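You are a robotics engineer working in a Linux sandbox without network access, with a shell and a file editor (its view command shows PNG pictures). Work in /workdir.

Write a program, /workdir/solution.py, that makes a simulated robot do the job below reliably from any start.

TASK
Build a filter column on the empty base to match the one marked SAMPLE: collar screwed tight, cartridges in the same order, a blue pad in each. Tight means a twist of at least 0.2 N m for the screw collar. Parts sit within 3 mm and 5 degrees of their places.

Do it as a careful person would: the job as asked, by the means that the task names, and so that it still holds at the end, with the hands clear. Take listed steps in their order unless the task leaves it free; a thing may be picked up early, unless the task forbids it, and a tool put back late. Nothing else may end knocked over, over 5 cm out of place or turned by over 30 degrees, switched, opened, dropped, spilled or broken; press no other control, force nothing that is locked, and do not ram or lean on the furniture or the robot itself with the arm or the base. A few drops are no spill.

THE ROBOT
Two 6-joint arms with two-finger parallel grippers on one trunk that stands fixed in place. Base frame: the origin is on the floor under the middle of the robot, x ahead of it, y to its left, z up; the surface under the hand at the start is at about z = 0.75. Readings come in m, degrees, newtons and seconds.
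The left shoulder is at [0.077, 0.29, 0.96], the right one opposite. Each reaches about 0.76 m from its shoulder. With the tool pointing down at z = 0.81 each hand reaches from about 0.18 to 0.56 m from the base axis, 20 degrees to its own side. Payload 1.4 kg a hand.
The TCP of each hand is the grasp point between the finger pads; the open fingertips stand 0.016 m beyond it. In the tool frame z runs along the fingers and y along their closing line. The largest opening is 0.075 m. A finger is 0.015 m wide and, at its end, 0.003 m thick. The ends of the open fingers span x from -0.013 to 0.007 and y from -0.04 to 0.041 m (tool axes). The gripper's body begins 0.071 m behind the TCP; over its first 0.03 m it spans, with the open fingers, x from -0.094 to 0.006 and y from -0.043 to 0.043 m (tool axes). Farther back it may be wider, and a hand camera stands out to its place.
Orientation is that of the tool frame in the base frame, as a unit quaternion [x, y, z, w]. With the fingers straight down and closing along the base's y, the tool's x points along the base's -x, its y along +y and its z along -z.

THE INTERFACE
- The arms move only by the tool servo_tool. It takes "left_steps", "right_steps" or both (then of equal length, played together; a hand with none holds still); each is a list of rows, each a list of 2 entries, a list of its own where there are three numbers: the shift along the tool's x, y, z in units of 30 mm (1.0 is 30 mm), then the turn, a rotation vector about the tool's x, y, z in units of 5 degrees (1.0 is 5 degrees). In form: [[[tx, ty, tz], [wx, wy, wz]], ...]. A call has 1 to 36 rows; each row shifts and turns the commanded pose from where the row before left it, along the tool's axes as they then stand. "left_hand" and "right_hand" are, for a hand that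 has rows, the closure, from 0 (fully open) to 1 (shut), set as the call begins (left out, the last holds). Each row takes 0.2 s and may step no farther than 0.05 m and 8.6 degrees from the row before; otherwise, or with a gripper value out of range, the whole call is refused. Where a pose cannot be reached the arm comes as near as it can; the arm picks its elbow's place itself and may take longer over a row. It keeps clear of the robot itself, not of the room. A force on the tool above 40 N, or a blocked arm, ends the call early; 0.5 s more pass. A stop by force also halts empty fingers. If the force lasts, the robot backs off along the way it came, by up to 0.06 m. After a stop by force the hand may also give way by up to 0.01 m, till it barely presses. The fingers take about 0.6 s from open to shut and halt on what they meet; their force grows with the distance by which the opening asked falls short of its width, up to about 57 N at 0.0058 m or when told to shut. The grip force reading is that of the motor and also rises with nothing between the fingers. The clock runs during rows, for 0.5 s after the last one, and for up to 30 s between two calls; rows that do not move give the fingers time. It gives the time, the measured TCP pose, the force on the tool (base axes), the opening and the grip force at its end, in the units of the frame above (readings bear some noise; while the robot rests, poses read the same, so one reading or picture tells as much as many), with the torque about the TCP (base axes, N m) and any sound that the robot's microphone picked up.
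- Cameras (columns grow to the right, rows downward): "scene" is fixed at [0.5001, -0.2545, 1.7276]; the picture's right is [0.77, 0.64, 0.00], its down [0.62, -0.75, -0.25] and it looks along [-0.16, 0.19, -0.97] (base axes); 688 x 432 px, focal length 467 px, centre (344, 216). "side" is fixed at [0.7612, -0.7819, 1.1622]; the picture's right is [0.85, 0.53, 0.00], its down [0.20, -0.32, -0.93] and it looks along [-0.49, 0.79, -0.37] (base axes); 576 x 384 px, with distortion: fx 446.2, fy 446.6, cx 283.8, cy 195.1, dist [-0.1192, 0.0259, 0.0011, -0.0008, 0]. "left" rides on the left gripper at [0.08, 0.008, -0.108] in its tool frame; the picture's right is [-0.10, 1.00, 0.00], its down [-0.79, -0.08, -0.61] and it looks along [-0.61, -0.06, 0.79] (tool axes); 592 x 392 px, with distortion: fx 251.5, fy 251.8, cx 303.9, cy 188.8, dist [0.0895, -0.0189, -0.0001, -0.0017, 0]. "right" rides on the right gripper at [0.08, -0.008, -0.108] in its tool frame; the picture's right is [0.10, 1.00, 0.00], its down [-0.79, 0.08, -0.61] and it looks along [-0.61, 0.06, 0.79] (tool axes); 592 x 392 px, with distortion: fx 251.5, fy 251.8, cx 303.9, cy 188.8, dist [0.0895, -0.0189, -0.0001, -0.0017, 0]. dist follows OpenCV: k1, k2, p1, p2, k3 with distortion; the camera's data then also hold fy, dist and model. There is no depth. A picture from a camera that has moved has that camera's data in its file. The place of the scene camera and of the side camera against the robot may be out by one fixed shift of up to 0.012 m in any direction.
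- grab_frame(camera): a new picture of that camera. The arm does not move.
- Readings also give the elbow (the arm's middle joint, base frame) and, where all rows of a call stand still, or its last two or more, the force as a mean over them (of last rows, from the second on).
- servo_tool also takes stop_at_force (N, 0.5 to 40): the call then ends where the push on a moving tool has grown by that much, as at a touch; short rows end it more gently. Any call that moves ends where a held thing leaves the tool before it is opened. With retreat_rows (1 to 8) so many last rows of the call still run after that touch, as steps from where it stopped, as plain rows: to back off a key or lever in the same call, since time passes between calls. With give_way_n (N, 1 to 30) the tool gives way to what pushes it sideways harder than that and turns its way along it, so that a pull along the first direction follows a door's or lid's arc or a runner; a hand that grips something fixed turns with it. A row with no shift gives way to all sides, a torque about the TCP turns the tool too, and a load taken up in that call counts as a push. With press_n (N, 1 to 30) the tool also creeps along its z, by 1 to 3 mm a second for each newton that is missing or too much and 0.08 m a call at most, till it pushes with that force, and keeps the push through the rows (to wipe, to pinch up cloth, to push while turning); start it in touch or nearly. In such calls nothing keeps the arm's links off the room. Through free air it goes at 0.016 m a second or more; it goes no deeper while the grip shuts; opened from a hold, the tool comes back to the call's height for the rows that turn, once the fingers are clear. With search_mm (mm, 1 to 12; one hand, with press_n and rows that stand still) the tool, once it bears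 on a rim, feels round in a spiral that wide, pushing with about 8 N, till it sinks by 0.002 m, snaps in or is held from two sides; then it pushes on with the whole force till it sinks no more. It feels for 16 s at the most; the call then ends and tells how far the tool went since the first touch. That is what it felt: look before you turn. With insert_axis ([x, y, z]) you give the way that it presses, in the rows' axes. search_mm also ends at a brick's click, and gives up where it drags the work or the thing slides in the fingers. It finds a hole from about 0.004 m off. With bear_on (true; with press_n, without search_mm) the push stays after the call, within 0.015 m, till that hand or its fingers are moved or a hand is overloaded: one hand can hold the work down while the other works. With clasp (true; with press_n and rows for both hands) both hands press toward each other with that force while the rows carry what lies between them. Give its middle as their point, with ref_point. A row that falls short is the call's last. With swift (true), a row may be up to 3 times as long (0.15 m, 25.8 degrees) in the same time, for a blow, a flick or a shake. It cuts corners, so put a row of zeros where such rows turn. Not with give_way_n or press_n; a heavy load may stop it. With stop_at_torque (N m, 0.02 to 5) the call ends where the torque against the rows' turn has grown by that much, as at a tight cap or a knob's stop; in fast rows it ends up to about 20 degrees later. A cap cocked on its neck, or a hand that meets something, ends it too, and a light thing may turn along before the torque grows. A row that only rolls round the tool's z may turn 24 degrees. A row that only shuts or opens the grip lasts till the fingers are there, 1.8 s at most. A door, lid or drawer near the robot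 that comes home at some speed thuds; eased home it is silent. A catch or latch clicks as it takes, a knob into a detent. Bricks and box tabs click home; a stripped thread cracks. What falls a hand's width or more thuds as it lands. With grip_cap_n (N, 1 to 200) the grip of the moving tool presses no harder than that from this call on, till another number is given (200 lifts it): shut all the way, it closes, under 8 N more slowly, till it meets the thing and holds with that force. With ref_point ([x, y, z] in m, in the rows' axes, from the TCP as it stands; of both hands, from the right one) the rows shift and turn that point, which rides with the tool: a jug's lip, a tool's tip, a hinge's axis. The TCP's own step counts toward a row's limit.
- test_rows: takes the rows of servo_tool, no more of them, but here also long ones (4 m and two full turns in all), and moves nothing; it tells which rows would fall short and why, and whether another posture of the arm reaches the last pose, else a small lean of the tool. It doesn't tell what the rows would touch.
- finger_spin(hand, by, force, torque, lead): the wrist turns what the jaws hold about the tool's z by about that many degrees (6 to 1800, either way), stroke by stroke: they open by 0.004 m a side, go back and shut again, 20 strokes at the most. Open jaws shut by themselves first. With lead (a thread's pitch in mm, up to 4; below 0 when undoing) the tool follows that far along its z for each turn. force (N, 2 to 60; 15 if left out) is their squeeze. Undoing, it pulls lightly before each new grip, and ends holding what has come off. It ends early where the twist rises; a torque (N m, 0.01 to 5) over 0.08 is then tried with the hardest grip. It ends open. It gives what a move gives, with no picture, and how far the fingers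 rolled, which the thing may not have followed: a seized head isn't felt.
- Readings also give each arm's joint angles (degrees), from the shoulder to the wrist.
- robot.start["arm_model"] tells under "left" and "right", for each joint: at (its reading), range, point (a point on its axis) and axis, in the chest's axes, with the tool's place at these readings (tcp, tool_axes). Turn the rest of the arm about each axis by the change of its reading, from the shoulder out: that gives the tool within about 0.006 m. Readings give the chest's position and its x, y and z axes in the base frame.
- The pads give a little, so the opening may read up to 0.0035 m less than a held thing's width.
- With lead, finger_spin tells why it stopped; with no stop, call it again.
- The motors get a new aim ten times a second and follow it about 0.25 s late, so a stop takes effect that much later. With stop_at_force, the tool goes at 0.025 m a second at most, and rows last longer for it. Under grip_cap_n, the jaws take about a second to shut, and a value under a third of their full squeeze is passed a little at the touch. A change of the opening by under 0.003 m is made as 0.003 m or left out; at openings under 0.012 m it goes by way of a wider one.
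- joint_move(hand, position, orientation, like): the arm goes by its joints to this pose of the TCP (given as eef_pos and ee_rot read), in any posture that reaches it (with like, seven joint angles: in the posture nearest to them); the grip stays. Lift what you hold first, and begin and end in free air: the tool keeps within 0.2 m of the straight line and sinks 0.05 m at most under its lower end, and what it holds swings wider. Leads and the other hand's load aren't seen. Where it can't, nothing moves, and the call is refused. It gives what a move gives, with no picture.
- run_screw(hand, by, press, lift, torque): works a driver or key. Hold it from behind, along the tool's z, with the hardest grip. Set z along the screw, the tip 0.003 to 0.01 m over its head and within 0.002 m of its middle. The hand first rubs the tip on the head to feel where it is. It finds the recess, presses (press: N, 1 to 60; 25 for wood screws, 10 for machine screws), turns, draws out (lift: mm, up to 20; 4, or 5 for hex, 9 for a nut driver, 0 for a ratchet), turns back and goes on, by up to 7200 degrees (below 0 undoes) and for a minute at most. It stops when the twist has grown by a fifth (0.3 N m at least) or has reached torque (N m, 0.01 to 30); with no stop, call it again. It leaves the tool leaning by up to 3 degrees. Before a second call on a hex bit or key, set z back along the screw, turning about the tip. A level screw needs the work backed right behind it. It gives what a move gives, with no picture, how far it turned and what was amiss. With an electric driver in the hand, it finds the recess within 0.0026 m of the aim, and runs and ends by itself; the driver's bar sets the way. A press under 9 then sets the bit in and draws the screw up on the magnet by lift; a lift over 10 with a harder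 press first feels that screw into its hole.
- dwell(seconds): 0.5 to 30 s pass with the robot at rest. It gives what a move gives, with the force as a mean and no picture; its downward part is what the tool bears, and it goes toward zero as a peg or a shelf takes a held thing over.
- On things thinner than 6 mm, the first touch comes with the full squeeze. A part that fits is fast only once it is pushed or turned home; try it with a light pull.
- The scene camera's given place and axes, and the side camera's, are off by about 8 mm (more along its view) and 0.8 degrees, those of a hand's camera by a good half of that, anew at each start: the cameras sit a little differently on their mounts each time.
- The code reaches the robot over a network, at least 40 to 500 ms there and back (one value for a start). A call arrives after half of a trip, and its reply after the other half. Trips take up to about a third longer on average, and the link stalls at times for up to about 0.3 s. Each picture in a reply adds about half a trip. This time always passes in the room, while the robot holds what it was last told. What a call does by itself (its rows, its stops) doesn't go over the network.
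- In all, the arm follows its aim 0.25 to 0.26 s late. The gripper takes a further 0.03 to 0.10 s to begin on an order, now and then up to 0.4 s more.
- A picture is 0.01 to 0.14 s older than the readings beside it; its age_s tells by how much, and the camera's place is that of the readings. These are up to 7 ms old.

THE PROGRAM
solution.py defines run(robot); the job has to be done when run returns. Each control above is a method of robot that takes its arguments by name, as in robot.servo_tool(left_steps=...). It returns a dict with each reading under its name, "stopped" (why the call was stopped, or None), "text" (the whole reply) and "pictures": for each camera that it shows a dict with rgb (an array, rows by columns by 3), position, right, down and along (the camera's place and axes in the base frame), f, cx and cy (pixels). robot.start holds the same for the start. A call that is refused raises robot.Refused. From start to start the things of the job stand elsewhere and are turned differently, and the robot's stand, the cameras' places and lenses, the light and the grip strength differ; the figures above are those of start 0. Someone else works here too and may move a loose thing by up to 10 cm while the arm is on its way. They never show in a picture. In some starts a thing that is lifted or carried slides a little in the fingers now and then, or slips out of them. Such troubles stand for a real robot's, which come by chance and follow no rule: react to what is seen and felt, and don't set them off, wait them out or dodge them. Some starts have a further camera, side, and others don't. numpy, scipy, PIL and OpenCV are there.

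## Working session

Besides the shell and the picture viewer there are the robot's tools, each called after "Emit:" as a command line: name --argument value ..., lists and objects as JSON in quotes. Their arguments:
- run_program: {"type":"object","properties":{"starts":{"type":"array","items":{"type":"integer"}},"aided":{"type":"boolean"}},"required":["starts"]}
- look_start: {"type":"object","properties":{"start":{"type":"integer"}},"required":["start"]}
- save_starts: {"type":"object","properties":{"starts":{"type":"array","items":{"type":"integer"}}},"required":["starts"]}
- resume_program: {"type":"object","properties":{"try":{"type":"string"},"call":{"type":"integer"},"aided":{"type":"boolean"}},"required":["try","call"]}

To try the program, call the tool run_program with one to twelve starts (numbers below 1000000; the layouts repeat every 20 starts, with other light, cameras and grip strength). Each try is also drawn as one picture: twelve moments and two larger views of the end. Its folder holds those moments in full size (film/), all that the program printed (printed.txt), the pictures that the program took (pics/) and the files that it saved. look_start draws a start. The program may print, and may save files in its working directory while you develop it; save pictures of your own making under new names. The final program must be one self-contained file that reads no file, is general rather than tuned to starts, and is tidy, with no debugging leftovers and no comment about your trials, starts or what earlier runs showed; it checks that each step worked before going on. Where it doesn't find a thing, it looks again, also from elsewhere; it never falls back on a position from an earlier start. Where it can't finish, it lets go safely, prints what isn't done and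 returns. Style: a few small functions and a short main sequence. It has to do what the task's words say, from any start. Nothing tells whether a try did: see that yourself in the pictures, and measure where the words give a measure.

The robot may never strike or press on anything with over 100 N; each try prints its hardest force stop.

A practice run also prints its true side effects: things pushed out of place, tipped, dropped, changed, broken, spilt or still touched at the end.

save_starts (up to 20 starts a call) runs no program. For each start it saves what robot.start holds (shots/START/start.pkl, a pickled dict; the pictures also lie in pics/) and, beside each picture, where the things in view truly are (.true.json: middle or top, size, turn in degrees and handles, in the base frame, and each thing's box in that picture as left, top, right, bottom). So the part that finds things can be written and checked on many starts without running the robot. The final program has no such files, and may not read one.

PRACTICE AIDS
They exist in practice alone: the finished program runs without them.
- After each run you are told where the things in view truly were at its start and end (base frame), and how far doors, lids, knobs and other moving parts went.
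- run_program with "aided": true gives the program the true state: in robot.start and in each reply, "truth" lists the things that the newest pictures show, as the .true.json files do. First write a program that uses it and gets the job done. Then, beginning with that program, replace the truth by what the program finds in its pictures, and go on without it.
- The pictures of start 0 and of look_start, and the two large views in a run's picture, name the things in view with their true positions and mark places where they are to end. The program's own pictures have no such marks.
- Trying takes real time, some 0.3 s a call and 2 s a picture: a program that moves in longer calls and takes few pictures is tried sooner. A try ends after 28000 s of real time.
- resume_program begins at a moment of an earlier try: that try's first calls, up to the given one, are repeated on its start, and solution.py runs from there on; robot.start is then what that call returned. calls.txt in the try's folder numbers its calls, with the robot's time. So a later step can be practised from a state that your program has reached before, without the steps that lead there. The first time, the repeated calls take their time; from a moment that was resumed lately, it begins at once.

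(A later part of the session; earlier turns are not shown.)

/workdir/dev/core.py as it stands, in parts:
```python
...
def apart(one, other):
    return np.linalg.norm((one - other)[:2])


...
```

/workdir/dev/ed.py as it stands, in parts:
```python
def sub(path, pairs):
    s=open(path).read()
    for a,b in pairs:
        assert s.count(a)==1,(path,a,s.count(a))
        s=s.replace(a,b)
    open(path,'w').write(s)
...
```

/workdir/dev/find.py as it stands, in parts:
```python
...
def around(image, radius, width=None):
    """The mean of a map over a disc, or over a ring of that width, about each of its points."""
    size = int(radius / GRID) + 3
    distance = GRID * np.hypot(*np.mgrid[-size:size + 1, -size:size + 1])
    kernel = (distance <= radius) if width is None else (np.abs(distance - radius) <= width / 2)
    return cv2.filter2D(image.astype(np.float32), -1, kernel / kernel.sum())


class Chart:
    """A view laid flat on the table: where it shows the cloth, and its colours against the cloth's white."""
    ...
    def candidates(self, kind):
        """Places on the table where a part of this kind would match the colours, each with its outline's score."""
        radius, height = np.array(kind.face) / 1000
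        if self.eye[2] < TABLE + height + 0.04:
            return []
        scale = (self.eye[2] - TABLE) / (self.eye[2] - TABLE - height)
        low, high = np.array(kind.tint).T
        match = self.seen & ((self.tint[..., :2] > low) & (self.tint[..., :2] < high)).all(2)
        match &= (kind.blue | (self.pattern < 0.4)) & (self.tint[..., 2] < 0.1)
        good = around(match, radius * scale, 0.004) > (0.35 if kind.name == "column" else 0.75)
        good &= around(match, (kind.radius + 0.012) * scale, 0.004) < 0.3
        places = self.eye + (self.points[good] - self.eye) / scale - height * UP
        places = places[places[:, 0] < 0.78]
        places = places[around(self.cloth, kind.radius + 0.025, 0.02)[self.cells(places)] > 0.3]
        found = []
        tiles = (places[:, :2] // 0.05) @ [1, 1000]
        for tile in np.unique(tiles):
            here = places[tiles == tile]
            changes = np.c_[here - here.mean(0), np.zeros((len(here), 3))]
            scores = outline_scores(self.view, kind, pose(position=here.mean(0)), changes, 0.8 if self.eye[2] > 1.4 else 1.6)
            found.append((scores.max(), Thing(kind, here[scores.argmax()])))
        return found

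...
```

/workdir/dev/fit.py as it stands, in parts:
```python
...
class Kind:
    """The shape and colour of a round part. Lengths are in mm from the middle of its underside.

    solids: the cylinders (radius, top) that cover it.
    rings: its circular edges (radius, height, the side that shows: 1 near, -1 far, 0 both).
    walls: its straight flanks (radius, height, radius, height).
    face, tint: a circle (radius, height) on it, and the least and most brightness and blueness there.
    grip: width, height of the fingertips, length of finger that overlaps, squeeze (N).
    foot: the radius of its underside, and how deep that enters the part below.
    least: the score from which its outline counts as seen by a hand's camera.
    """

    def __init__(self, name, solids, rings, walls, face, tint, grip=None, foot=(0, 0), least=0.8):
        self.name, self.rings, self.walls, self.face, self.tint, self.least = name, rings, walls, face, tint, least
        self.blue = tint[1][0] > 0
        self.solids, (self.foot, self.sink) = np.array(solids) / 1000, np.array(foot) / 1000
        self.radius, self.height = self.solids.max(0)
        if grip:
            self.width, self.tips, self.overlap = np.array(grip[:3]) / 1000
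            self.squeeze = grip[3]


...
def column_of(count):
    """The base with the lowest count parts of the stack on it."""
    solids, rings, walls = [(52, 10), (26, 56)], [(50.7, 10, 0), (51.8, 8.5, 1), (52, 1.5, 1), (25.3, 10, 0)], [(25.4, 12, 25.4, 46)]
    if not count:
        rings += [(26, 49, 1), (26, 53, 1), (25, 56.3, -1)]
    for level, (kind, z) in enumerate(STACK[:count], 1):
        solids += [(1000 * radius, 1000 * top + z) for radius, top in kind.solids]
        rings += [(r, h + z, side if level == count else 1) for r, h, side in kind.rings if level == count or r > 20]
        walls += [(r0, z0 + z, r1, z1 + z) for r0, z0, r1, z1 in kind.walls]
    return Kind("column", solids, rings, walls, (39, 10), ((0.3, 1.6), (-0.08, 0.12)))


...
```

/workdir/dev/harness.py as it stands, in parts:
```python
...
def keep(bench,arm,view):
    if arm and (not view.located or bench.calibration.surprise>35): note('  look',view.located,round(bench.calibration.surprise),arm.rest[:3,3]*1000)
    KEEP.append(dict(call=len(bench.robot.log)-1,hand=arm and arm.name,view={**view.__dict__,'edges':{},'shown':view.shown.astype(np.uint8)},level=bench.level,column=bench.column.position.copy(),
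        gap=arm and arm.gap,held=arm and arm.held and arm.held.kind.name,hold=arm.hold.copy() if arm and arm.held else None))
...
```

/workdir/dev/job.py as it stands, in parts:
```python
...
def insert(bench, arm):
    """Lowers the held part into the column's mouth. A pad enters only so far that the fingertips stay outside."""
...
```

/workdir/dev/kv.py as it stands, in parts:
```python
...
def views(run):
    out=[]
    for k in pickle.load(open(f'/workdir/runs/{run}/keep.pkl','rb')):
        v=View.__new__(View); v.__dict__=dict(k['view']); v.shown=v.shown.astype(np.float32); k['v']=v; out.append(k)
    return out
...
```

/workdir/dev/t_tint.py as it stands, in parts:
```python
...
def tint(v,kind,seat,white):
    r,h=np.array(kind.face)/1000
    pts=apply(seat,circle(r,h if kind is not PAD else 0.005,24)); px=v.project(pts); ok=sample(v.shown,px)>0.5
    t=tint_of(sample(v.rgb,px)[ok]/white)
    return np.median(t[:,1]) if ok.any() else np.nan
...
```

```bash
cd /workdir/dev && cat core.py && cat head.txt && cat final.sh && cat harness.py
```

```text
from contextlib import suppress
from copy import copy
from itertools import islice

import cv2
import numpy as np
from scipy.spatial import cKDTree
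from scipy.spatial.transform import Rotation

TABLE = 0.75
HANDS = ("right", "left")
UP = np.array([0.0, 0.0, 1.0])


class Trouble(Exception):
    """A step that went wrong and may be tried again."""


class Failure(Exception):
    """A step that cannot be done."""


# ---------------------------------------------------------------- geometry

def turn(vector):
    return Rotation.from_rotvec(vector).as_matrix()


def turn_of(matrix):
    return Rotation.from_matrix(matrix.reshape(-1, 3, 3)).as_rotvec().reshape(matrix.shape[:-1])


def pose(rotation=np.eye(3), position=(0, 0, 0)):
    T = np.eye(4)
    T[:3, :3], T[:3, 3] = rotation, position
    return T


def apply(T, points):
    return points @ np.swapaxes(T[..., :3, :3], -1, -2) + (T[:3, 3] if T.ndim == 2 else T[..., None, :3, 3])


def nudged(T, change):
    """T shifted by change[:3] and turned about its own origin by change[3:], in base axes."""
    return pose(turn(change[3:]) @ T[:3, :3], T[:3, 3] + change[:3])


def raised(T, height):
    return pose(T[:3, :3], T[:3, 3] + height * UP)


def offset(T, start):
    """The change that takes start to T."""
    relative = T[..., :3, :3] @ np.swapaxes(start[..., :3, :3], -1, -2)
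    return np.concatenate([T[..., :3, 3] - start[..., :3, 3], turn_of(relative)], -1)


def apart(one, other):
    return np.linalg.norm((one - other)[:2])


def cross_matrix(v):
    return np.cross(np.eye(3), v[..., None, :])


def tool_axes(yaw, pitch):
    """Fingers down, leaning by pitch toward the heading yaw (degrees); they close level."""
    return turn(np.radians([0, 0, yaw])) @ turn(np.radians([0, -pitch, 0])) @ np.diag([-1.0, 1.0, -1.0])


def eased(count):
    """Shares of a way, in count steps that begin and end gently."""
    share = np.arange(1, count + 1) / count
    return share ** 2 * (3 - 2 * share)


def peak_shift(before, at, after):
    return 0.5 * (after - before) / np.maximum(2 * at - after - before, 1e-9)


# ---------------------------------------------------------------- pictures

class View:
    """A picture and the pose of its camera (x right, y down, z along)."""

    def __init__(self, picture):
        self.rgb = np.ascontiguousarray(picture["rgb"])
        axes = np.array([picture["right"], picture["down"], picture["along"]]).T
        self.given = self.T = pose(Rotation.from_matrix(axes).as_matrix(), picture["position"])
        self.f = np.array([picture["f"], picture.get("fy", picture["f"])], float)
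        self.centre = np.array([picture["cx"], picture["cy"]], float)
        self.dist = np.array(picture.get("dist", np.zeros(5)), float)
        self.edges, self.shown, self.corners = {}, np.ones(self.rgb.shape[:2], np.float32), None

    def hide(self, points):
        """Leaves out the part of the picture that the hull of these points covers."""
        cv2.fillConvexPoly(self.shown, cv2.convexHull(self.project(points).round().astype(np.int32)), 0)

    def project(self, points):
        """Pixels of points; those behind or far beside the camera land outside the picture."""
        local = (points - self.T[:3, 3]) @ self.T[:3, :3]
        x, y = (np.clip(local[..., i] / np.maximum(local[..., 2], 1e-4), -1.4, 1.4) for i in (0, 1))
        k1, k2, p1, p2, k3 = self.dist
        r2 = x * x + y * y
        gain = 1 + r2 * (k1 + r2 * (k2 + r2 * k3))
        bent = [x * gain + 2 * p1 * x * y + p2 * (r2 + 2 * x * x), y * gain + p1 * (r2 + 2 * y * y) + 2 * p2 * x * y]
        return np.stack(bent, -1) * self.f + self.centre

    def rays(self, pixels):
        normal = ((pixels - self.centre) / self.f).reshape(-1, 1, 2)
        straight = cv2.undistortPointsIter(normal, np.eye(3), self.dist, None, None, (3, 20, 1e-7))[:, 0]
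        return np.c_[straight, np.ones(len(straight))]

    def inside(self, pixels, margin=1):
        return ((pixels > margin) & (pixels < np.array(self.rgb.shape[1::-1]) - 1 - margin)).all(-1)


def sample(image, pixels):
    flat = pixels.reshape(-1, pixels.shape[-2], 2).astype(np.float32)
    parts = [cv2.remap(image, flat[i:i + 30000], None, cv2.INTER_LINEAR) for i in range(0, len(flat), 30000)]
    return np.concatenate(parts).reshape(pixels.shape[:-1] + image.shape[2:])


def on_table(T, rays, height=TABLE):
    way = rays @ T[:3, :3].T
    return T[:3, 3] + way * ((height - T[2, 3]) / np.minimum(way[:, 2:], -1e-3))


def from_above(view, reach, step):
    """A grid of points on the table around the camera, their colours in the view, and which of them it shows."""
    low = np.maximum(view.T[:2, 3] - reach, [0.2, -0.9])
    high = np.maximum(np.minimum(view.T[:2, 3] + reach, [1.1, 0.6]), low + 0.05)
    x, y = np.meshgrid(np.arange(low[0], high[0], step), np.arange(low[1], high[1], step), indexing="ij")
    points = np.stack([x, y, np.full_like(x, TABLE)], -1)
    pixels = view.project(points)
    return points, sample(view.rgb.astype(np.float32), pixels), view.inside(pixels)


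def cloth_corners(view, reach):
    """Rays to the points where the triangles of the table cloth meet."""
    step = 0.0012
    points, colours, seen = from_above(view, reach, step)
    x, y, grey = points[..., 0], points[..., 1], cv2.cvtColor(colours, cv2.COLOR_RGB2GRAY)
    seen = cv2.erode(seen.astype(np.uint8), np.ones((15, 15)), borderValue=0) > 0
    u, v = np.mgrid[-11:12, -11:12]
    ring = (u * u + v * v) * np.exp(-(u * u + v * v) / 28.0)
    ring, angle = ring / ring.sum(), 3 * np.arctan2(u, v)
    mean, square, cos, sin = (cv2.filter2D(image, -1, kernel) for image, kernel in (
        (grey, ring), (grey * grey, ring), (grey, ring * np.cos(angle)), (grey, ring * np.sin(angle))))
    score = 2 * (cos ** 2 + sin ** 2) / (np.maximum(square - mean ** 2, 0) + 25)
    i, j = np.nonzero(seen & (score > 0.6) & (score == cv2.dilate(score, np.ones((9, 9)))))
    if not len(i):
        return np.zeros((0, 3))
    points = np.c_[x[i, j] + step * peak_shift(score[i - 1, j], score[i, j], score[i + 1, j]),
                   y[i, j] + step * peak_shift(score[i, j - 1], score[i, j], score[i, j + 1]), np.full(len(i), TABLE)]
    local = apply(np.linalg.inv(view.T), points)
    return local / local[:, 2:]


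def corner_errors(T, rays, points):
    """Misfit of rays and table points in units of its noise, and its derivatives by the camera's pose."""
    way = points - T[:3, 3]
    local = way @ T[:3, :3]
    normal = local[:, :2] / local[:, 2:]
    slope = np.concatenate([np.tile(np.eye(2), (len(way), 1, 1)), -normal[..., None]], 2) / local[:, 2, None, None]
    slope = slope @ T[:3, :3].T
    noise = 0.0003 ** 2 * slope[..., :2] @ np.swapaxes(slope[..., :2], 1, 2) + 0.0006 ** 2 * np.eye(2)
    whiten = np.linalg.inv(np.linalg.cholesky(noise))
    error = (whiten @ (normal - rays[:, :2])[..., None])[..., 0]
    return error, whiten @ np.concatenate([-slope, slope @ cross_matrix(way)], 2)


def softened(error, slope):
    """Errors and derivatives as flat least squares terms, with little weight on outliers."""
    weight = 1 / np.sqrt(1 + (error ** 2).sum(1) / 4)
    return (error * weight[:, None]).ravel(), (slope * weight[:, None, None]).reshape(-1, slope.shape[-1])


def match_corners(guess, spread, rays, corners):
    """Pairs rays with the map's corners. The cloth repeats, but its waviness tells the repeats apart."""
    tree, prior, hits = cKDTree(corners), np.linalg.inv(spread), on_table(guess, rays)
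    company = (np.minimum(cKDTree(hits).query_ball_point(hits, 0.045, return_length=True), 7)
               + 0.6 * np.minimum(tree.query_ball_point(hits, 0.06, return_length=True), 14))
    seed = np.argmin(np.linalg.norm(hits - guess[:3, 3], axis=1) - 0.03 * company)
    order = np.argsort(np.linalg.norm(hits - hits[seed], axis=1))
    vague = np.sqrt(np.diag(spread)[:3].max()) > 0.004 or np.sqrt(np.diag(spread)[3:].max()) > 0.015

    def improved(T, i, j, soft=True):
        for _ in range(2):
            error, slope = corner_errors(T, rays[i], corners[j])
            error, slope = softened(error, slope) if soft else (error.ravel(), slope.reshape(-1, 6))
            T = nudged(T, -np.linalg.solve(slope.T @ slope + prior, slope.T @ error + prior @ offset(T, guess)))
        return T

    found = []
    for start in tree.query_ball_point(hits[seed], 0.07) if vague else [None]:
        T = guess if start is None else improved(guess, [seed], [start], soft=False)
        for count in (5, 9, 16, 30, 60, 120, 999, 999):
            distance, j = tree.query(on_table(T, rays[order[:count]]))
            i, j = order[:count][distance < 0.008], j[distance < 0.008]
            T = improved(T, i, j) if len(i) > 1 else T
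        if len(i) >= 10:
            found.append((np.exp(-(corner_errors(T, rays[i], corners[j])[0] ** 2).sum(1) / 4).sum(), T, i, j))
    if not found:
        return None
    score, T, i, j = max(found, key=lambda entry: entry[0])
    rivals = [other[0] for other in found if np.linalg.norm(other[1][:3, 3] - T[:3, 3]) > 0.01]
    rival = max(rivals, default=np.inf if not vague else 0)
    sure = score > 0.55 * len(i) and (not rivals or score > 1.35 * rival) or score > max(0.3 * len(i), 1.6 * rival, 20)
    return (T, i, j) if sure else None


class Calibration:
    """A Kalman filter over the errors of the scene camera and of both arms, fed by sights of the cloth."""

    SLACK = np.array([0.0005] * 3 + [0.0015] * 3)
    DOUBT = np.diag([0.01] * 3 + [0.04] * 3) ** 2

    def __init__(self):
        arm = np.r_[np.radians([0.6, 0.8, 0.8, 2.5, 2.5, 2.5]),            # joint zeros
                    [0.002] * 3, np.radians([1.0, 1.0, 0.3]),               # the arm's foot
                    np.radians([0.0, 0.1, 0.1, 0.5, 0.5, 0.5]) + 1e-6,      # sag for each N m
                    np.radians([0.15] * 6),                                 # play
                    [0.004] * 3, np.radians([0.5] * 3)]                     # camera mount
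        self.x = np.zeros(66)
        self.spread = np.diag(np.r_[[0.012] * 3, np.radians([1.0] * 3), arm, arm] ** 2)
        self.slot = {"right": slice(6, 36), "left": slice(36, 66)}
        self.scene = self.rays = None
        self.surprise = 0  # dbg

    def map_from(self, scene):
        self.scene, self.rays = scene, scene.corners

    def scene_pose(self, change=0):
        return nudged(self.scene.given, self.x[:6] + change)

    def absorb(self, design, error, gate=np.inf):
        """The update for whitened errors that change with x by design, unless they are beyond belief."""
        weight = np.linalg.inv(design @ self.spread @ design.T + np.eye(len(error)))
        self.surprise = error @ weight @ error  # dbg
        if error @ weight @ error > gate:
            return False
        gain = self.spread @ design.T @ weight
        self.x -= gain @ error
        self.spread = self.spread - gain @ design @ self.spread
        self.spread = (self.spread + self.spread.T) / 2
        return True

    def fix_map(self):
        self.absorb(np.eye(6, 66) * 1e5, np.zeros(6))

    def refit(self, view):
        """Sets an earlier view right on the map as it is now."""
        match = match_corners(view.T, self.DOUBT, view.corners, on_table(self.scene_pose(), self.rays))
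        view.T = match[0] if match else view.T

    def locate(self, arm, view):
        """Sets the true pose of a hand camera's view and learns from it. False if the cloth did not tell."""
        view.T, by_arm = arm.camera_pose(view)
        design = np.zeros((12, 66))
        design[:6, self.slot[arm.name]], design[6:, :6] = by_arm, np.eye(6)
        slack = np.diag(self.SLACK ** 2)
        rays = view.corners = cloth_corners(view, min(0.7, 4 * (view.T[2, 3] - TABLE)))
        corners = on_table(self.scene_pose(), self.rays)
        spread = design[:6] @ self.spread @ design[:6].T + 4 * slack + self.spread[:6, :6]
        if len(rays) < 10:
            return False
        match = match_corners(view.T, spread, rays, corners) or match_corners(view.T, spread + self.DOUBT, rays, corners)
        if match is None:
            return False
        T, i, j = match
        error, slope = corner_errors(T, rays[i], corners[j])
        moves = np.stack([on_table(self.scene_pose(1e-4 * e), self.rays[j]) - corners[j] for e in np.eye(6)], -1) / 1e-4
        error, slope = softened(error, np.concatenate([slope, -slope[..., :3] @ moves], 2))
        basis, slope = np.linalg.qr(slope)
        error = basis.T @ error - slope[:, :6] @ offset(T, view.T)
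        whiten = np.linalg.inv(np.linalg.cholesky(np.eye(12) + slope[:, :6] @ slack @ slope[:, :6].T))
        before = self.x.copy()
        if not self.absorb(whiten @ slope @ design, whiten @ error, gate=60):
            view.T = T
            return True
        change = design @ (self.x - before)
        rest = -slack @ slope[:, :6].T @ whiten.T @ whiten @ (error + slope @ change)
        view.T = nudged(view.T, change[:6] + rest)
        return True


# ---------------------------------------------------------------- arms

class Arm:
    """One arm. Joint vectors q are true angles; `aim` and `reading` are angles as the motors count them."""

    JOINTS = [0, 1, 3, 4, 5, 6]
    STIFFNESS = np.array([80, 80, 80, 10, 10, 10])
    DEAD = np.radians([1.1, 0.8, 0.75])

    def __init__(self, robot, name, calibration):
        self.robot, self.name, self.calibration = robot, name, calibration
        start, model = robot.start, robot.start["arm_model"][name]
        chest = pose(Rotation.from_matrix(np.array(start["chest axes"]).T).as_matrix(), start["chest position"])
        self.axes = np.array(model["axis"])[self.JOINTS] @ chest[:3, :3].T
        self.axes /= np.linalg.norm(self.axes, axis=1, keepdims=True)
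        self.points = apply(chest, np.array(model["point"])[self.JOINTS])
        self.home = np.radians(model["at"])[self.JOINTS]
        self.limits = np.radians(model["range"])[self.JOINTS].T
        self.tool = chest @ pose(Rotation.from_matrix(np.array(model["tool_axes"]).T).as_matrix(), model["tcp"])
        self.reading = self.aim = self.home
        self.strain, self.rest = np.zeros(6), np.eye(4)
        self.held = self.hold = None
        self.middles = []
        self.take(start)
        self.mount = np.linalg.inv(self.tool) @ View(start["pictures"][name]).given
        self.mounts = [self.mount]

    # kinematics

    def forward(self, q):
        """The tool's pose, its Jacobian and a point on each joint's axis."""
        T, axes, points = np.broadcast_to(np.eye(4), q.shape[:-1] + (4, 4)), [], []
        for i, (axis, point) in enumerate(zip(self.axes, self.points)):
            axes.append(T[..., :3, :3] @ axis)
            points.append(T[..., :3, :3] @ point + T[..., :3, 3])
            twist, angle = np.zeros((4, 4)), (q[..., i] - self.home[i])[..., None, None]
            twist[:3, :3], twist[:3, 3] = cross_matrix(axis), np.cross(point, axis)
            T = T @ (np.eye(4) + np.sin(angle) * twist + (1 - np.cos(angle)) * twist @ twist)
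< truncated lines 326-370 >
...return np.tanh(2 * (self.aim - self.reading) / self.friction(self.reading))

    @property
    def q(self):
        return self.reading + self.bend(self.reading, self.drive)

    def pose_at(self, q):
        return self.foot() @ self.forward(q)[0]

    def joints_for(self, T, q=None):
        if q is None:
            wrist = (T @ [-0.044, 0, -0.22, 1])[..., :3] - self.points[0]
            q = np.zeros(T.shape[:-2] + (6,)) + np.radians([0, -10, 80, 50, 90, 0])
            q[..., 0] = np.arctan2(wrist[..., 1], wrist[..., 0]) * np.sign(self.axes[0, 2])
        return self.inverse(np.linalg.inv(self.foot()) @ T, q)

    @property
    def T(self):
        return self.pose_at(self.q)

    @property
    def middle(self):
        """Where along the closing line the camera sees the things that the fingers have centred."""
        return np.median(self.middles) if self.middles else 0.0

    @property
    def lens(self):
        """The camera's true pose in the tool frame."""
        return nudged(self.mount, self.errors[4])

    def camera_pose(self, view):
        """The expected pose of the camera that took the view, and its derivatives by this arm's errors."""
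        reading = self.inverse(view.given @ np.linalg.inv(self.mount), self.reading)[0]
        tool, jacobian, _ = self.forward(reading + self.bend(reading, self.drive))
        T = self.foot() @ tool @ self.lens

        def lever(origin):
            return np.block([[np.eye(3), cross_matrix(origin - T[:3, 3])], [np.zeros((3, 3)), np.eye(3)]])

        joints = lever((self.foot() @ tool)[:3, 3]) @ np.kron(np.eye(2), self.foot()[:3, :3]) @ jacobian
        return T, np.hstack([joints, lever(self.points[0]), joints * self.weight_torque(reading), joints * self.drive,
                             np.kron(np.eye(2), (self.foot() @ tool)[:3, :3])])

    # the controls

    def take(self, reply):
        self.reply = reply
        T = pose(Rotation.from_quat(reply[self.name + "_ee_rot"]).as_matrix(), reply[self.name + "_eef_pos"])
        angles = np.radians(reply[self.name + "_joint angles"])[self.JOINTS]
        reached, slope, _ = self.forward(angles)
        weight = np.array([20, 20, 20, 1, 1, 1])
        self.reading = angles + np.linalg.solve(slope.T * weight @ slope + np.eye(6), slope.T * weight @ offset(T, reached))
        self.gap = reply[self.name + "_finger_gap"]

    def rows(self, aims):
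        T = self.forward(np.vstack([self.aim, aims]))[0]
        steps = np.linalg.inv(T[:-1]) @ T[1:]
        return np.stack([steps[:, :3, 3] / 0.03, np.degrees(turn_of(steps[:, :3, :3])) / 5], 1).tolist()

    def strides(self, path):
        """The steps of a path in units of a brisk row."""
        T = self.forward(path)[0]
        steps = offset(T[1:], T[:-1])
        return np.max([np.linalg.norm(steps[:, :3], axis=1) / 0.035, np.linalg.norm(steps[:, 3:], axis=1) / 0.1,
                       np.abs(np.diff(path, axis=0)).max(1) / 0.1], 0)

    def send(self, aims, opening=None, **options):
        """Plays motor aims as rows; returns why it stopped early, if it did."""
        if opening is not None:
            options[self.name + "_hand"] = float(np.clip(1 - opening / 0.075, 0, 1))
        ends = np.vstack([self.aim, aims])
        counts = np.ceil(self.strides(ends) / 1.25 + 1e-9).astype(int)
        aims = np.vstack([np.linspace(a, b, count + 1)[1:] for a, b, count in zip(ends, ends[1:], counts)])
        for first in range(0, len(aims), 36):
            part = aims[first:first + 36]
            try:
                self.take(self.robot.servo_tool(**{self.name + "_steps": self.rows(part)}, **options))
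            except self.robot.Refused as refusal:
                return str(refusal)
            self.aim = part[-1]
            if self.reply["stopped"]:
                self.aim, self.strain = self.reading, np.zeros(6)
                return self.reply["stopped"]
        return None

    def insist(self, aims, opening=None, **options):
        stopped = self.send(aims, opening, **options)
        if stopped:
            raise Trouble(f"the {self.name} arm was stopped: {stopped}")

    def sync(self):
        """Sets the robot's aim to where the arm is. Rows alone let it drift from the aim that is kept here."""
        T, like = self.forward(self.reading)[0], np.insert(np.degrees(self.reading), 2, 0)
        aim, turned = self.reading, Rotation.from_matrix(T[:3, :3]).as_quat()
        try:
            self.take(self.robot.joint_move(hand=self.name, position=T[:3, 3].tolist(), orientation=turned.tolist(), like=like.tolist()))
        except self.robot.Refused:
            note('  sync refused')  # dbg
            return
        note('  sync', np.degrees(self.reading - aim), self.reply['stopped']) if np.abs(self.reading - aim).max() > 0.005 else 0  # dbg
        self.aim, self.strain = aim, np.zeros(6)

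    def aims_for(self, path, share=0.9):
        """Motor aims for a path of true angles: each joint is led by as much as its friction holds it back."""
        path, anchor, leads = np.asarray(path), self.q, []
        friction = self.friction(path)
        lead = np.clip(self.aim - self.strain - self.reading, -0.7 * friction[0], 0.7 * friction[0])
        for q, band in zip(path, friction):
            moved = np.abs(q - anchor) > np.radians(0.04)
            lead, anchor = np.where(moved, np.sign(q - anchor) * share * band, lead), np.where(moved, q, anchor)
            leads.append(lead)
        return path - self.bend(path, np.tanh(2 * np.array(leads) / friction)) + leads

    def paced(self, curve):
        """Rows along a finely sampled curve of joint vectors."""
        gone = np.r_[0, np.cumsum(self.strides(curve))]
        return np.stack([np.interp(gone[-1] * eased(int(1.5 * gone[-1]) + 3), gone, joint) for joint in curve.T], 1)

    def sweep(self, goal):
        """A path that is straight in joint space."""
        return self.paced(np.linspace(self.q, goal, 20))

    def through(self, poses):
        """The path that takes the tool through these poses."""
        path, reached = self.joints_for(np.array(poses), self.q)
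        if not reached.all():
            raise Trouble(f"the {self.name} arm cannot reach there")
        return path

    def line(self, T, step=0.006):
        """A path that takes the tool straight to T."""
        here = self.T
        change = offset(T, here)
        count = int(max(np.linalg.norm(change[:3]) / step, np.linalg.norm(change[3:]) / (4 * step))) + 3
        return self.through([nudged(here, change * share) for share in eased(count)])

    def follow(self, path, opening=None):
        self.insist(self.aims_for(path), opening)

    def jacobian_at(self, point, q):
        """How a point of the tool and the tool's turn follow the joints."""
        T, jacobian, _ = self.forward(q)
        lever = cross_matrix(T[..., :3, :3] @ point)
        return np.concatenate([jacobian[..., :3, :] - lever @ jacobian[..., 3:, :], jacobian[..., 3:, :]], -2)

    def wrist_step(self, T, point):
        """The wrist's share of the way that takes a point of the tool to where it is at T; the shoulder does the rest."""
        error = np.r_[apply(T, point) - apply(self.T, point), offset(T, self.T)[3:]]
        slope = self.jacobian_at(point, self.q)[:, [1, 3, 4, 5]]
        weight, cost = 1 / np.array([0.0002] * 3 + [0.03] * 3), 1 / np.radians([90, 3, 2, 1])
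        step = np.linalg.solve(slope.T * weight ** 2 @ slope + np.diag(cost ** 2), slope.T * weight ** 2 @ error)
        return step[1:], np.linalg.norm(error[:2] - slope[:2, 0] * error[2] / slope[2, 0])

    def kick(self, step, boost):
        """Turns the wrist joints by a small step. A brief overshoot of the aim does that without their sticking and jumping."""
        size = np.abs(step)
        kick = np.sign(step) * np.minimum(self.DEAD + boost + np.minimum(2 * size, size + 0.02), 0.07) * (size > 0.001)
        rest, band = self.reading.copy(), 0.7 * self.friction(self.reading)[1]
        rest[1] += np.clip(self.aim[1] - rest[1], -band, band)
        self.insist([rest + np.r_[0, 0, 0, kick], rest + np.r_[0, 0, 0, step]])

    def lift(self, height, point):
        """Raises or lowers the shoulder's aim by that much at the point, and lets the other joints rest."""
        step = height / self.jacobian_at(point, self.q)[2, 1]
        way, aim = np.sign(step), self.reading.copy()
        aim[1] += step + way * max(way * (self.aim[1] - aim[1]), 0.75 * self.friction(aim)[1])
        self.insist(np.linspace(self.aim, aim, 3 + int(abs(height) / 0.004))[1:])

    def descend(self, T, point, depth=0.0, slack=0.0005, touch=0.002):
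        """Takes a point of the tool down to where it is at T, and on by depth, or till it bears on something.

        Above the height touch the wrist keeps it within slack of its way. Returns how high over its place it ends.
        """
        def height(q=None):
            return (apply(self.pose_at(self.q if q is None else q), point) - apply(T, point))[2]

        if height() < 0.005 and self.wrist_step(T, point)[1] > 2 * slack:
            self.lift(0.008 - height(), point)
        kicks, boost, free, gliding, heights = 0, np.zeros(3), self.q, self.friction(self.reading)[1], []
        for _ in range(60):
            before, (step, miss) = self.q, self.wrist_step(T, point)
            if height() > touch and miss > slack * (1 + kicks / 10):
                self.kick(step, boost)
                boost = np.where((np.abs(step) > 0.002) & ((self.q - before)[3:] * step < 0.3 * step ** 2), boost + 0.004, 0.5 * boost)
                kicks, free = kicks + 1, self.q
                continue
            given_way = height() - height(np.r_[free[0], before[1], free[2:]])
            straining = self.aim[1] - self.reading[1] - gliding
            note('   d', round(height() * 1000, 1), round(miss * 1000, 1), round(given_way * 1000, 1), np.degrees(self.aim - self.reading)[1].round(2), kicks)  # dbg
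            bearing = max(given_way / 0.002, straining / np.radians(1.1))
            heights.append(height())
            stalled = len(heights) > 6 and heights[-7] - heights[-1] < 0.001
            if height() < 0.0007 - depth or bearing > (1 if height() < 0.003 else 1.8) or stalled:
                break
            self.lift(-np.clip(0.6 * (height() + depth), 0.0015, 0.0025 if height() < 0.008 else 0.004), point)
            if self.q[1] - before[1] > 0.003:
                gliding = self.aim[1] - self.reading[1]
            free = self.q if height() > 0.003 else free
        return height()

    def press(self, path, point, force, share=0.8):
        """Follows a path while a point of the tool comes to bear down with force, or with what the wrist stands. Returns that."""
        aims = self.aims_for(path, share)
        give = -self.jacobian_at(point, np.asarray(path))[:, 2] / self.STIFFNESS
        force = min(force, np.radians(8) / np.abs(give).max())
        ramp = np.minimum(np.arange(1, len(aims) + 1) / 4, 1)[:, None]
        strain = ramp * give * force + (1 - ramp) * self.strain
        self.strain = strain[-1]
        self.insist(aims + strain)
        return force

    def relax(self):
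        self.strain = np.zeros(6)
        self.insist(np.linspace(self.aim, self.reading, 3 + int(np.abs(self.aim - self.reading).max() / 0.04))[1:])

    def grip(self, opening, squeeze=60):
        self.send([self.aim] * (6 if squeeze < 8 else 3), opening, grip_cap_n=squeeze)

    def look(self):
        view = View(self.robot.grab_frame(camera=self.name)["pictures"][self.name])
        self.mounts.append(np.linalg.inv(self.forward(self.reading)[0]) @ view.given)
        self.mount = nudged(self.mount, np.median(offset(np.array(self.mounts), self.mount), 0))
        self.rest = np.eye(4)
        view.located = self.calibration.locate(self, view)
        self.rest = view.T @ np.linalg.inv(self.camera_pose(view)[0])
        view.tool = view.T @ np.linalg.inv(self.lens)
        return view
"""Builds a filter column on the empty base to match the sample.

The hand cameras locate themselves on the patterned table cloth, which corrects the soft arms' readings.
Parts are found by colour and outline. Each is gripped, seen in the fingers, lowered into place and checked there.
"""
#!/bin/bash
# builds the tidy solution.py
cd /workdir/dev; python3 - <<'P'
import re
s=open('head.txt').read()
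for f in 'core fit find plan act job'.split():
    t=''.join(l for l in open(f+'.py') if not l.rstrip().endswith('# dbg') and not re.match(r'from (core|fit|find|plan|act|job) import',l))
    s+=t.strip('\n')+'\n\n\n'
s=s.replace('def experiment(','def run(').rstrip()+'\n'
open('../solution.py','w').write(s)
P
python3 -m py_compile ../solution.py && python3 names.py ../solution.py; wc -l ../solution.py; grep -n 'note\|dbg\|keep(' ../solution.py

import pickle, os, time, sys
np.set_printoptions(precision=2, suppress=True, linewidth=200)
RESUME=None; CAP=2100
class Rec:
    def __init__(s, robot):
        s.robot=robot; s.Refused=robot.Refused; s.out=open('notes.txt','w'); s.old=[]
        if RESUME: s.old=pickle.load(open(f'/workdir/runs/{RESUME[0]}/log.pkl','rb'))[:RESUME[1]+1]
        s.start=s.old[0][2] if s.old else robot.start; s.log=[('start',{},s.start)]
    def __getattr__(s,name):
        def call(**kw):
            if len(s.log)<len(s.old):
                n,k,r=s.old[len(s.log)]
                if name=='joint_move' and n!=name: raise s.Refused('replay')
                assert n==name and all(np.shape(k[x])==np.shape(kw[x]) and np.allclose(k[x],kw[x],atol=2e-3) for x in k if 'steps' in x),('replay differs',len(s.log))
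            else: r=getattr(s.robot,name)(**kw)
            s.log.append((name,kw,r))
            if (r.get('t') or 0)>CAP: raise RuntimeError('time cap')
            return r
        return call
    def note(s,*a):
        print(f'[{len(s.log)-1}]',*a,file=s.out,flush=True)
    def save(s): pickle.dump(s.log,open('log.pkl','wb'))
KEEP=[]
def keep(bench,arm,view):
    if arm and (not view.located or bench.calibration.surprise>35): note('  look',view.located,round(bench.calibration.surprise),arm.rest[:3,3]*1000)
    KEEP.append(dict(call=len(bench.robot.log)-1,hand=arm and arm.name,view={**view.__dict__,'edges':{},'shown':view.shown.astype(np.uint8)},level=bench.level,column=bench.column.position.copy(),
        gap=arm and arm.gap,held=arm and arm.held and arm.held.kind.name,hold=arm.hold.copy() if arm and arm.held else None))
def note_things(b):
    note('things','; '.join(f"{t.kind.name[:4]} {t.colour or ''} {t.position[0]:.3f},{t.position[1]:.3f} s{t.score:.1f} d{t.seen_from:.2f}" for t in b.things))
def run(robot):
    global note
    rec=Rec(robot); note=rec.note
    try: experiment(rec)
    except Exception:
        import traceback; rec.note(traceback.format_exc()[-900:]); print('FAILED',repr(sys.exc_info()[1])[:150])
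    finally: rec.save(); pickle.dump(KEEP,open('keep.pkl','wb')); note('cpu',round(time.process_time()))
```

```bash
cd /workdir/dev && cat plan.py
```

```text
from find import *

# ---------------------------------------------------------------- keeping clear

OPEN = 0.075
PARK = np.radians([-50, -10, 125, 45, 90, 0])
YAWS, PITCHES = np.arange(-170, 171, 10), np.arange(15, 56, 5)
# Points on the hand camera's line of sight to the fingertips, in the tool frame.
SIGHT = np.linspace([0.02, 0, -0.005, 0], [0.065, 0, -0.08, 0], 5)


def hand_shape(opening):
    """Balls (x, y, z, radius) that cover the fingers, the gripper's body and its camera, in the tool frame."""
    finger = [(7, 3, 16), (-5, 3, 16), (8, 7, 0), (-18, 7, 0), (8, 12, -20), (-37, 12, -20), (8, 22, -42),
              (-30, 22, -42), (-62, 22, -42), (8, 38, -62), (-45, 38, -62), (-100, 38, -60)]
    balls = [(x, side * (500 * opening + y), z, 0) for x, thickness, z in finger for y in (0, thickness) for side in (-1, 1)]
    balls += [(x, y, -82, 22) for x in (-14, -76) for y in (-24, 24)] + [(-44, 0, -125, 50), (-44, 0, -175, 48)]
    balls += [(45, 0, -122, 8)] + [(88, y, -120, 16) for y in (-20, 20)]
    return np.array(balls) / 1000


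def shape_of(arm):
    """Balls that cover the hand and what it holds."""
    if arm.held is None:
        return hand_shape(arm.gap)
    points = np.vstack([circle(arm.held.kind.radius, z, 8) for z in (0, arm.held.kind.height)])
    return np.vstack([hand_shape(arm.gap), np.c_[apply(arm.hold, points), np.zeros(16)]])


def distance_from(things, points):
    """How far each point lies outside the nearest of the things."""
    distance = np.full(points.shape[:-1], np.inf)
    for thing in things:
        radial = np.hypot(points[..., 0] - thing.position[0], points[..., 1] - thing.position[1])
        for radius, top in thing.kind.solids:
            beside, above = radial - radius, points[..., 2] - thing.position[2] - top
            distance = np.minimum(distance, np.where((beside > 0) & (above > 0), np.hypot(beside, above), np.maximum(beside, above)))
    return distance


def clearance(arm, q, balls, things, dip=0.0):
    """For each joint vector, the least distance of the balls and the forearm from the things, the table, the
    robot's stand and the space high over the table's far side. The fingers may come nearer to the table by dip."""
    T, _, joints = arm.forward(q)
    share = np.linspace(0, 1, 6)[:, None]
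    forearm = joints[..., 2:3, :] * share + joints[..., 3:4, :] * (1 - share)
    points = apply(arm.foot(), np.concatenate([apply(T, balls[:, :3]), forearm, joints[..., 4:5, :]], -2))
    x, z, radii = points[..., 0], points[..., 2], np.r_[balls[:, 3], [0.042] * 7]
    distance = np.minimum(np.maximum(x - 0.17, z - 0.925), np.maximum(z - TABLE + dip * (radii == 0), 0.25 - x))
    return (np.min([distance, np.maximum(0.62 - x, 1.22 - z), distance_from(things, points)], 0) - radii).min(-1)


def upright(arm, q):
    """Whether what the hand holds stands about upright at these joint vectors."""
    return (arm.forward(q)[0] @ arm.hold)[..., 2, 2] > 0.88 if arm.held else np.ones(q.shape[:-1], bool)


def curve_between(arm, start, goal, things):
    """A smooth curve in joint space that keeps clear of the things, or None."""
    balls, random = shape_of(arm), np.random.default_rng(0)
    ends = clearance(arm, np.array([start, goal]), balls, things)
    t = np.linspace(0, 1, 201)[:, None]
    blend = np.hstack([(1 - t) ** 3, 3 * t * (1 - t) ** 2, 3 * t * t * (1 - t), t ** 3])
    for margin, count in ((0.05, 80), (0.03, 300), (0.015, 600)):
        bends = random.normal(size=(count, 2, 6)) * np.linspace(0, 0.8, count)[:, None, None] * [1, 1, 1, 0.3, 0.3, 0.3]
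        bends[..., 3] -= bends[..., 1] + bends[..., 2]
        bends[::2, 1] = bends[::2, 0]
        for bend in bends:
            handles = np.linspace(start, goal, 4)
            handles[1:3] = np.clip(handles[1:3] + bend, arm.limits[0] + 0.03, arm.limits[1] - 0.03)
            q = blend[::5] @ handles
            places = arm.forward(q)[0][:, :3, 3]
            gone = [np.linalg.norm(places - places[end], axis=1) for end in (0, -1)]
            needed = np.minimum(margin, np.minimum(ends[0] + 8 * margin * gone[0], ends[1] + 8 * margin * gone[1]) - 0.003)
            if upright(arm, q).all() and (clearance(arm, q, balls, things) > needed).all():
                return blend @ handles
    return None


def way_out(arm, q, things):
    """Small steps in joint space that lead from q to where there is more room."""
    balls, random, steps = shape_of(arm), np.random.default_rng(0), [q]
    for _ in range(40):
        near = np.clip(steps[-1] + random.normal(size=(100, 6)) * 0.006, *arm.limits)
        room = np.where(upright(arm, near), clearance(arm, near, balls, things), -1)
        steps.append(near[room.argmax()])
        if room.max() > 0.04:
            break
    return np.array(steps)


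def route(arm, goal, things):
    """A path in joint space to goal that keeps clear of the things and keeps a held part about upright."""
    curve = curve_between(arm, arm.q, goal, things)
    if curve is not None:
        return arm.paced(curve)
    out, back = way_out(arm, arm.q, things), way_out(arm, goal, things)[::-1]
    curve = curve_between(arm, out[-1], back[0], things)
    if curve is None:
        raise Trouble(f"the {arm.name} arm has no clear way")
    return np.vstack([out[1:], arm.paced(curve), back[1:]])


# ---------------------------------------------------------------- choosing how to stand the hand

def hold_of(kind, pitch):
    """The pose in the tool frame of an upright part that is gripped at this pitch."""
    axes, lean = tool_axes(0, pitch).T, np.radians(pitch)
    height = kind.tips + kind.overlap * np.cos(lean) + 0.005 * np.sin(lean)
    return pose(axes, [0.002, 0, 0.016 - kind.overlap] - height * axes[:, 2])


def pitch_of(hold):
    return np.degrees(np.arctan2(-hold[0, 2], -hold[2, 2]))


def tool_at(hold, position, yaw):
    """The tool's pose that stands the held part upright at position, with the hand heading toward yaw."""
    return pose(turn(np.radians([0, 0, yaw])), position) @ np.linalg.inv(hold)


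def opening_for(kind):
    return min(OPEN, kind.width + 0.025)


def stance_costs(arm, holds, position, opening, things, rises=(0,)):
    """For each hold and yaw, how awkward it is to have the part at position and at the rises above; inf if impossible."""
    T = np.array([[tool_at(hold, position, yaw) for yaw in YAWS] for hold in holds])
    cost, q = np.zeros(T.shape[:2]), None
    for rise in rises:
        q, reached = arm.joints_for(pose(position=rise * UP) @ T, q)
        _, _, elbow, nod, swing, roll = np.moveaxis(np.degrees(q), -1, 0)
        spare = np.min([0.65 * (elbow - 34), 86 - np.abs(nod), 72 - np.abs(swing - 90), 112 - np.abs(roll), 165 - elbow], 0)
        room = clearance(arm, q, hand_shape(opening), things, dip=0.03)
        awkward = np.maximum(1 - spare / 15, 0) ** 2 * 4 + np.maximum(1 - room / 0.022, 0) ** 2 * 8
        awkward += ((swing - 90) / 60) ** 2 + (roll / 90) ** 2
        cost = np.maximum(cost, np.where(reached & (spare > 0) & (room > 0.003), awkward, np.inf))
    q = arm.joints_for(pose(position=0.015 * UP) @ T, q)[0]
    return cost + 4 * np.clip(1 - clearance(arm, q, SIGHT, things, dip=0.03) / 0.015, 0, 1)


def best_carry(arms, kind, source, target, things):
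    """The cost, the arm, the hold and the yaw for taking a part from source to target."""
    holds, choices = [hold_of(kind, pitch) for pitch in PITCHES], []
    others = [thing for thing in things if np.linalg.norm(thing.position - source) > 0.001]
    around_target = [thing for thing in others if apart(thing.position, target) > 0.001]
    for rank, arm in enumerate(arms):
        taking = stance_costs(arm, holds, source, opening_for(kind), others, (0, 0.05))
        setting = stance_costs(arm, holds, target, opening_for(kind), around_target, (0, 0.04))
        cost = taking + (1.5 * setting.min(1) + (PITCHES / 35) ** 2)[:, None] + rank
        i, j = np.unravel_index(cost.argmin(), cost.shape)
        choices.append((cost[i, j], arm, holds[i], YAWS[j]))
    return min(choices, key=lambda choice: choice[0])


def vantage(arm, point, things, yaw=None, pitch=15, distances=(0.21, 0.27), rise=20):
    """A pose of the tool from which the hand's camera sees point beyond the fingers, rise degrees off the picture's middle."""
    sight = np.array([0, -np.sin(np.radians(rise)), np.cos(np.radians(rise))])
    holds = [pose(tool_axes(0, lean).T, apply(arm.lens, distance * sight)) for distance in distances for lean in PITCHES]
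    cost = stance_costs(arm, holds, point, OPEN, things) + 0.5 * np.repeat(np.arange(len(distances)), len(PITCHES))[:, None]
    cost += np.tile(np.abs(PITCHES - pitch) / 8, len(distances))[:, None] + (0 if yaw is None else np.abs(YAWS - yaw) / 25)
    eyes = np.array([[apply(tool_at(hold, point, heading), arm.lens[:3, 3]) for heading in YAWS] for hold in holds])
    others = [thing for thing in things if apart(thing.position, point) > 0.001]
    cost += 10 * np.clip(1 - distance_from(others, np.linspace(point, eyes, 20)).min(0) / 0.025, 0, 1)
    i, j = np.unravel_index(cost.argmin(), cost.shape)
    if np.isinf(cost[i, j]):
        raise Trouble(f"the {arm.name} hand has no place to look from")
    return tool_at(holds[i], point, YAWS[j])
```

```bash
cd /workdir/dev && mkdir -p bak040 && cp core.py fit.py find.py plan.py act.py job.py bak040/ && cat ed.py && python t_scene.py && cat > /tmp/ed1.py <<'P'
import sys; sys.path.insert(0,'/workdir/dev')
from ed import sub
sub('/workdir/dev/fit.py',[
("""    least: the score from which its outline counts as seen by a hand's camera.
""","""    least: the score from which its outline counts as seen by a hand's camera.
    share: how much of the face has to show that tint.
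"""),
("""grip=None, foot=(0, 0), least=0.8):
        self.name, self.rings, self.walls, self.face, self.tint, self.least = name, rings, walls, face, tint, least
""","""grip=None, foot=(0, 0), least=0.8, share=0.75):
        self.name, self.rings, self.walls, self.face, self.tint = name, rings, walls, face, tint
        self.least, self.share = least, share
"""),
("""(39, 10), ((0.3, 1.6), (-0.08, 0.12)))""","""(39, 10), ((0.3, 1.6), (-0.08, 0.12)), share=0.5 - 0.05 * count)"""),
])
sub('/workdir/dev/find.py',[
("""        good = around(match, radius * scale, 0.004) > (0.35 if kind.name == "column" else 0.75)
""","""        good = (around(match, radius * scale, 0.004) > kind.share) & (around(self.cloth, max(kind.radius - 0.022, 0)) < 0.1 if kind.name == "column" else True)
"""),
])
P
python /tmp/ed1.py && python t_scene.py
```

```text
def sub(path, pairs):
    s=open(path).read()
    for a,b in pairs:
        assert s.count(a)==1,(path,a,s.count(a))
        s=s.replace(a,b)
    open(path,'w').write(s)
def between(path,a,b,new):
    s=open(path).read(); i=s.index(a); j=s.index(b,i) if b else len(s); open(path,'w').write(s[:i]+new+s[j:])
38 sample true min 0.00 false max 0.90; base true min 0.75 false max 0.92
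[[248.     0.     0.54   0.88   0.45]
 [246.     1.13   0.77   0.75   0.77]
 [258.     1.11   0.57   1.64   0.63]]
[[246.     1.13   0.77   0.75   0.77]
 [204.     1.18   0.52   0.97   0.69]
 [211.     1.56   0.51   0.92   0.59]
 [233.     1.34   0.55   1.27   0.92]]
{'collar': (0, 38, 0), 'cartridge': (146, 152, 17), 'pad': (144, 152, 4), 'hopper': (37, 38, 39), 'cover': (37, 38, 1)}
38 sample true min 1.07 false max 0.86; base true min 0.75 false max 0.83
[[246.     1.12   0.74   0.75   0.29]
 [258.     1.07   0.57   1.63   0.39]
 [257.     1.34   0.73   1.09   0.33]]
[[256.     1.49   0.55   1.22   0.83]
 [211.     1.56   0.48   0.94   0.55]
 [246.     1.12   0.74   0.75   0.29]
 [248.     1.36   0.53   0.89   0.33]]
{'collar': (0, 38, 0), 'cartridge': (150, 152, 13), 'pad': (148, 152, 0), 'hopper': (38, 38, 38), 'cover': (38, 38, 0)}
```

```bash
cd /workdir/dev && cat kv.py && cat > /tmp/ed1.py <<'P'
import sys; sys.path.insert(0,'/workdir/dev')
from ed import sub
sub('/workdir/dev/find.py',[
("""        good = (around(match, radius * scale, 0.004) > kind.share) & (around(self.cloth, max(kind.radius - 0.022, 0)) < 0.1 if kind.name == "column" else True)
        good &= around(match, (kind.radius + 0.012) * scale, 0.004) < 0.3
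""","""        good = around(match, radius * scale, 0.004) > kind.share
        good &= around(match, (kind.radius + 0.012) * scale, 0.004) < 0.3
        if kind.name == "column":
            good &= around(self.cloth, 0.03) < 0.1
"""),
])
P
python /tmp/ed1.py
cat > t_track.py <<'P'
from kv import *
import os,glob
os.chdir('/workdir')
np.set_printoptions(precision=2,suppress=True,linewidth=200)
rows=[]
for run in sorted(glob.glob('runs/03[679]*')):
    run=run[5:]
    if not os.path.exists(f'runs/{run}/keep.pkl'): continue
    for k in views(run):
        if k['hand'] is not None or not np.isfinite(k['column']).all(): continue
        v=k['v']; c=Chart(v); kind=column_of(k['level'])
        cand=c.candidates(kind)
        t=max([x for x,o in cand if apart(o.position,k['column'])<0.03],default=0)
        f=max([x for x,o in cand if 0.03<apart(o.position,k['column'])<0.13],default=0)
        rows.append((int(run[9:]),k['call'],k['level'],t,f))
for r in rows: print(r[0],r[1],r[2],'%.2f %.2f'%r[3:])
P
python t_track.py
```

```text
import pickle,sys,numpy as np,cv2
from act import *
import core,fit,find,plan,act
def _n(*a): pass
for m in (core,fit,find,plan,act): m.note=_n
def views(run):
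    out=[]
    for k in pickle.load(open(f'/workdir/runs/{run}/keep.pkl','rb')):
        v=View.__new__(View); v.__dict__=dict(k['view']); v.shown=v.shown.astype(np.float32); k['v']=v; out.append(k)
    return out
def things(run,which=-1):
    l=[x for x in open(f'/workdir/runs/{run}/notes.txt') if ' things ' in x][which].split(' things ')[1]
    out=[]
    for p in l.split('; '):
        w=p.split(); xy=[x for x in w if ',' in x][0]
        out.append((w[0],np.r_[[float(a) for a in xy.split(',')],TABLE],w))
    return out
221 28 0 1.35 0.00
221 49 0 1.37 0.00
226 328 3 1.33 0.00
226 374 3 1.34 0.00
234 499 4 1.42 0.00
235 153 1 1.52 0.00
241 352 3 1.24 0.00
246 41 0 0.77 0.00
246 565 5 1.47 0.00
246 570 5 1.47 0.00
246 575 5 1.47 0.00
246 580 5 1.47 0.00
246 606 5 1.47 0.00
246 648 5 1.47 0.00
246 653 5 1.48 0.00
247 338 3 2.11 0.00
248 281 2 1.27 0.00
250 41 0 1.67 0.00
250 60 0 1.67 0.00
250 79 0 1.66 0.00
246 513 5 1.41 0.00
246 517 5 1.40 0.00
246 587 6 1.23 0.00
247 217 1 1.95 0.00
252 198 1 1.94 0.00
256 341 3 1.40 0.00
257 57 0 1.28 0.00
257 110 0 1.27 0.00
257 162 0 1.29 0.00
257 214 0 1.27 0.00
257 266 0 1.28 0.00
259 338 3 1.45 0.00
```

```bash
cd /workdir/dev && ./mk.sh core.py fit.py find.py plan.py act.py harness.py job.py && python names.py ../solution.py; ls /workdir/runs | tail -3
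```

```text
undefined set() unused ['run']
039_start257
039_start258
039_start259
```

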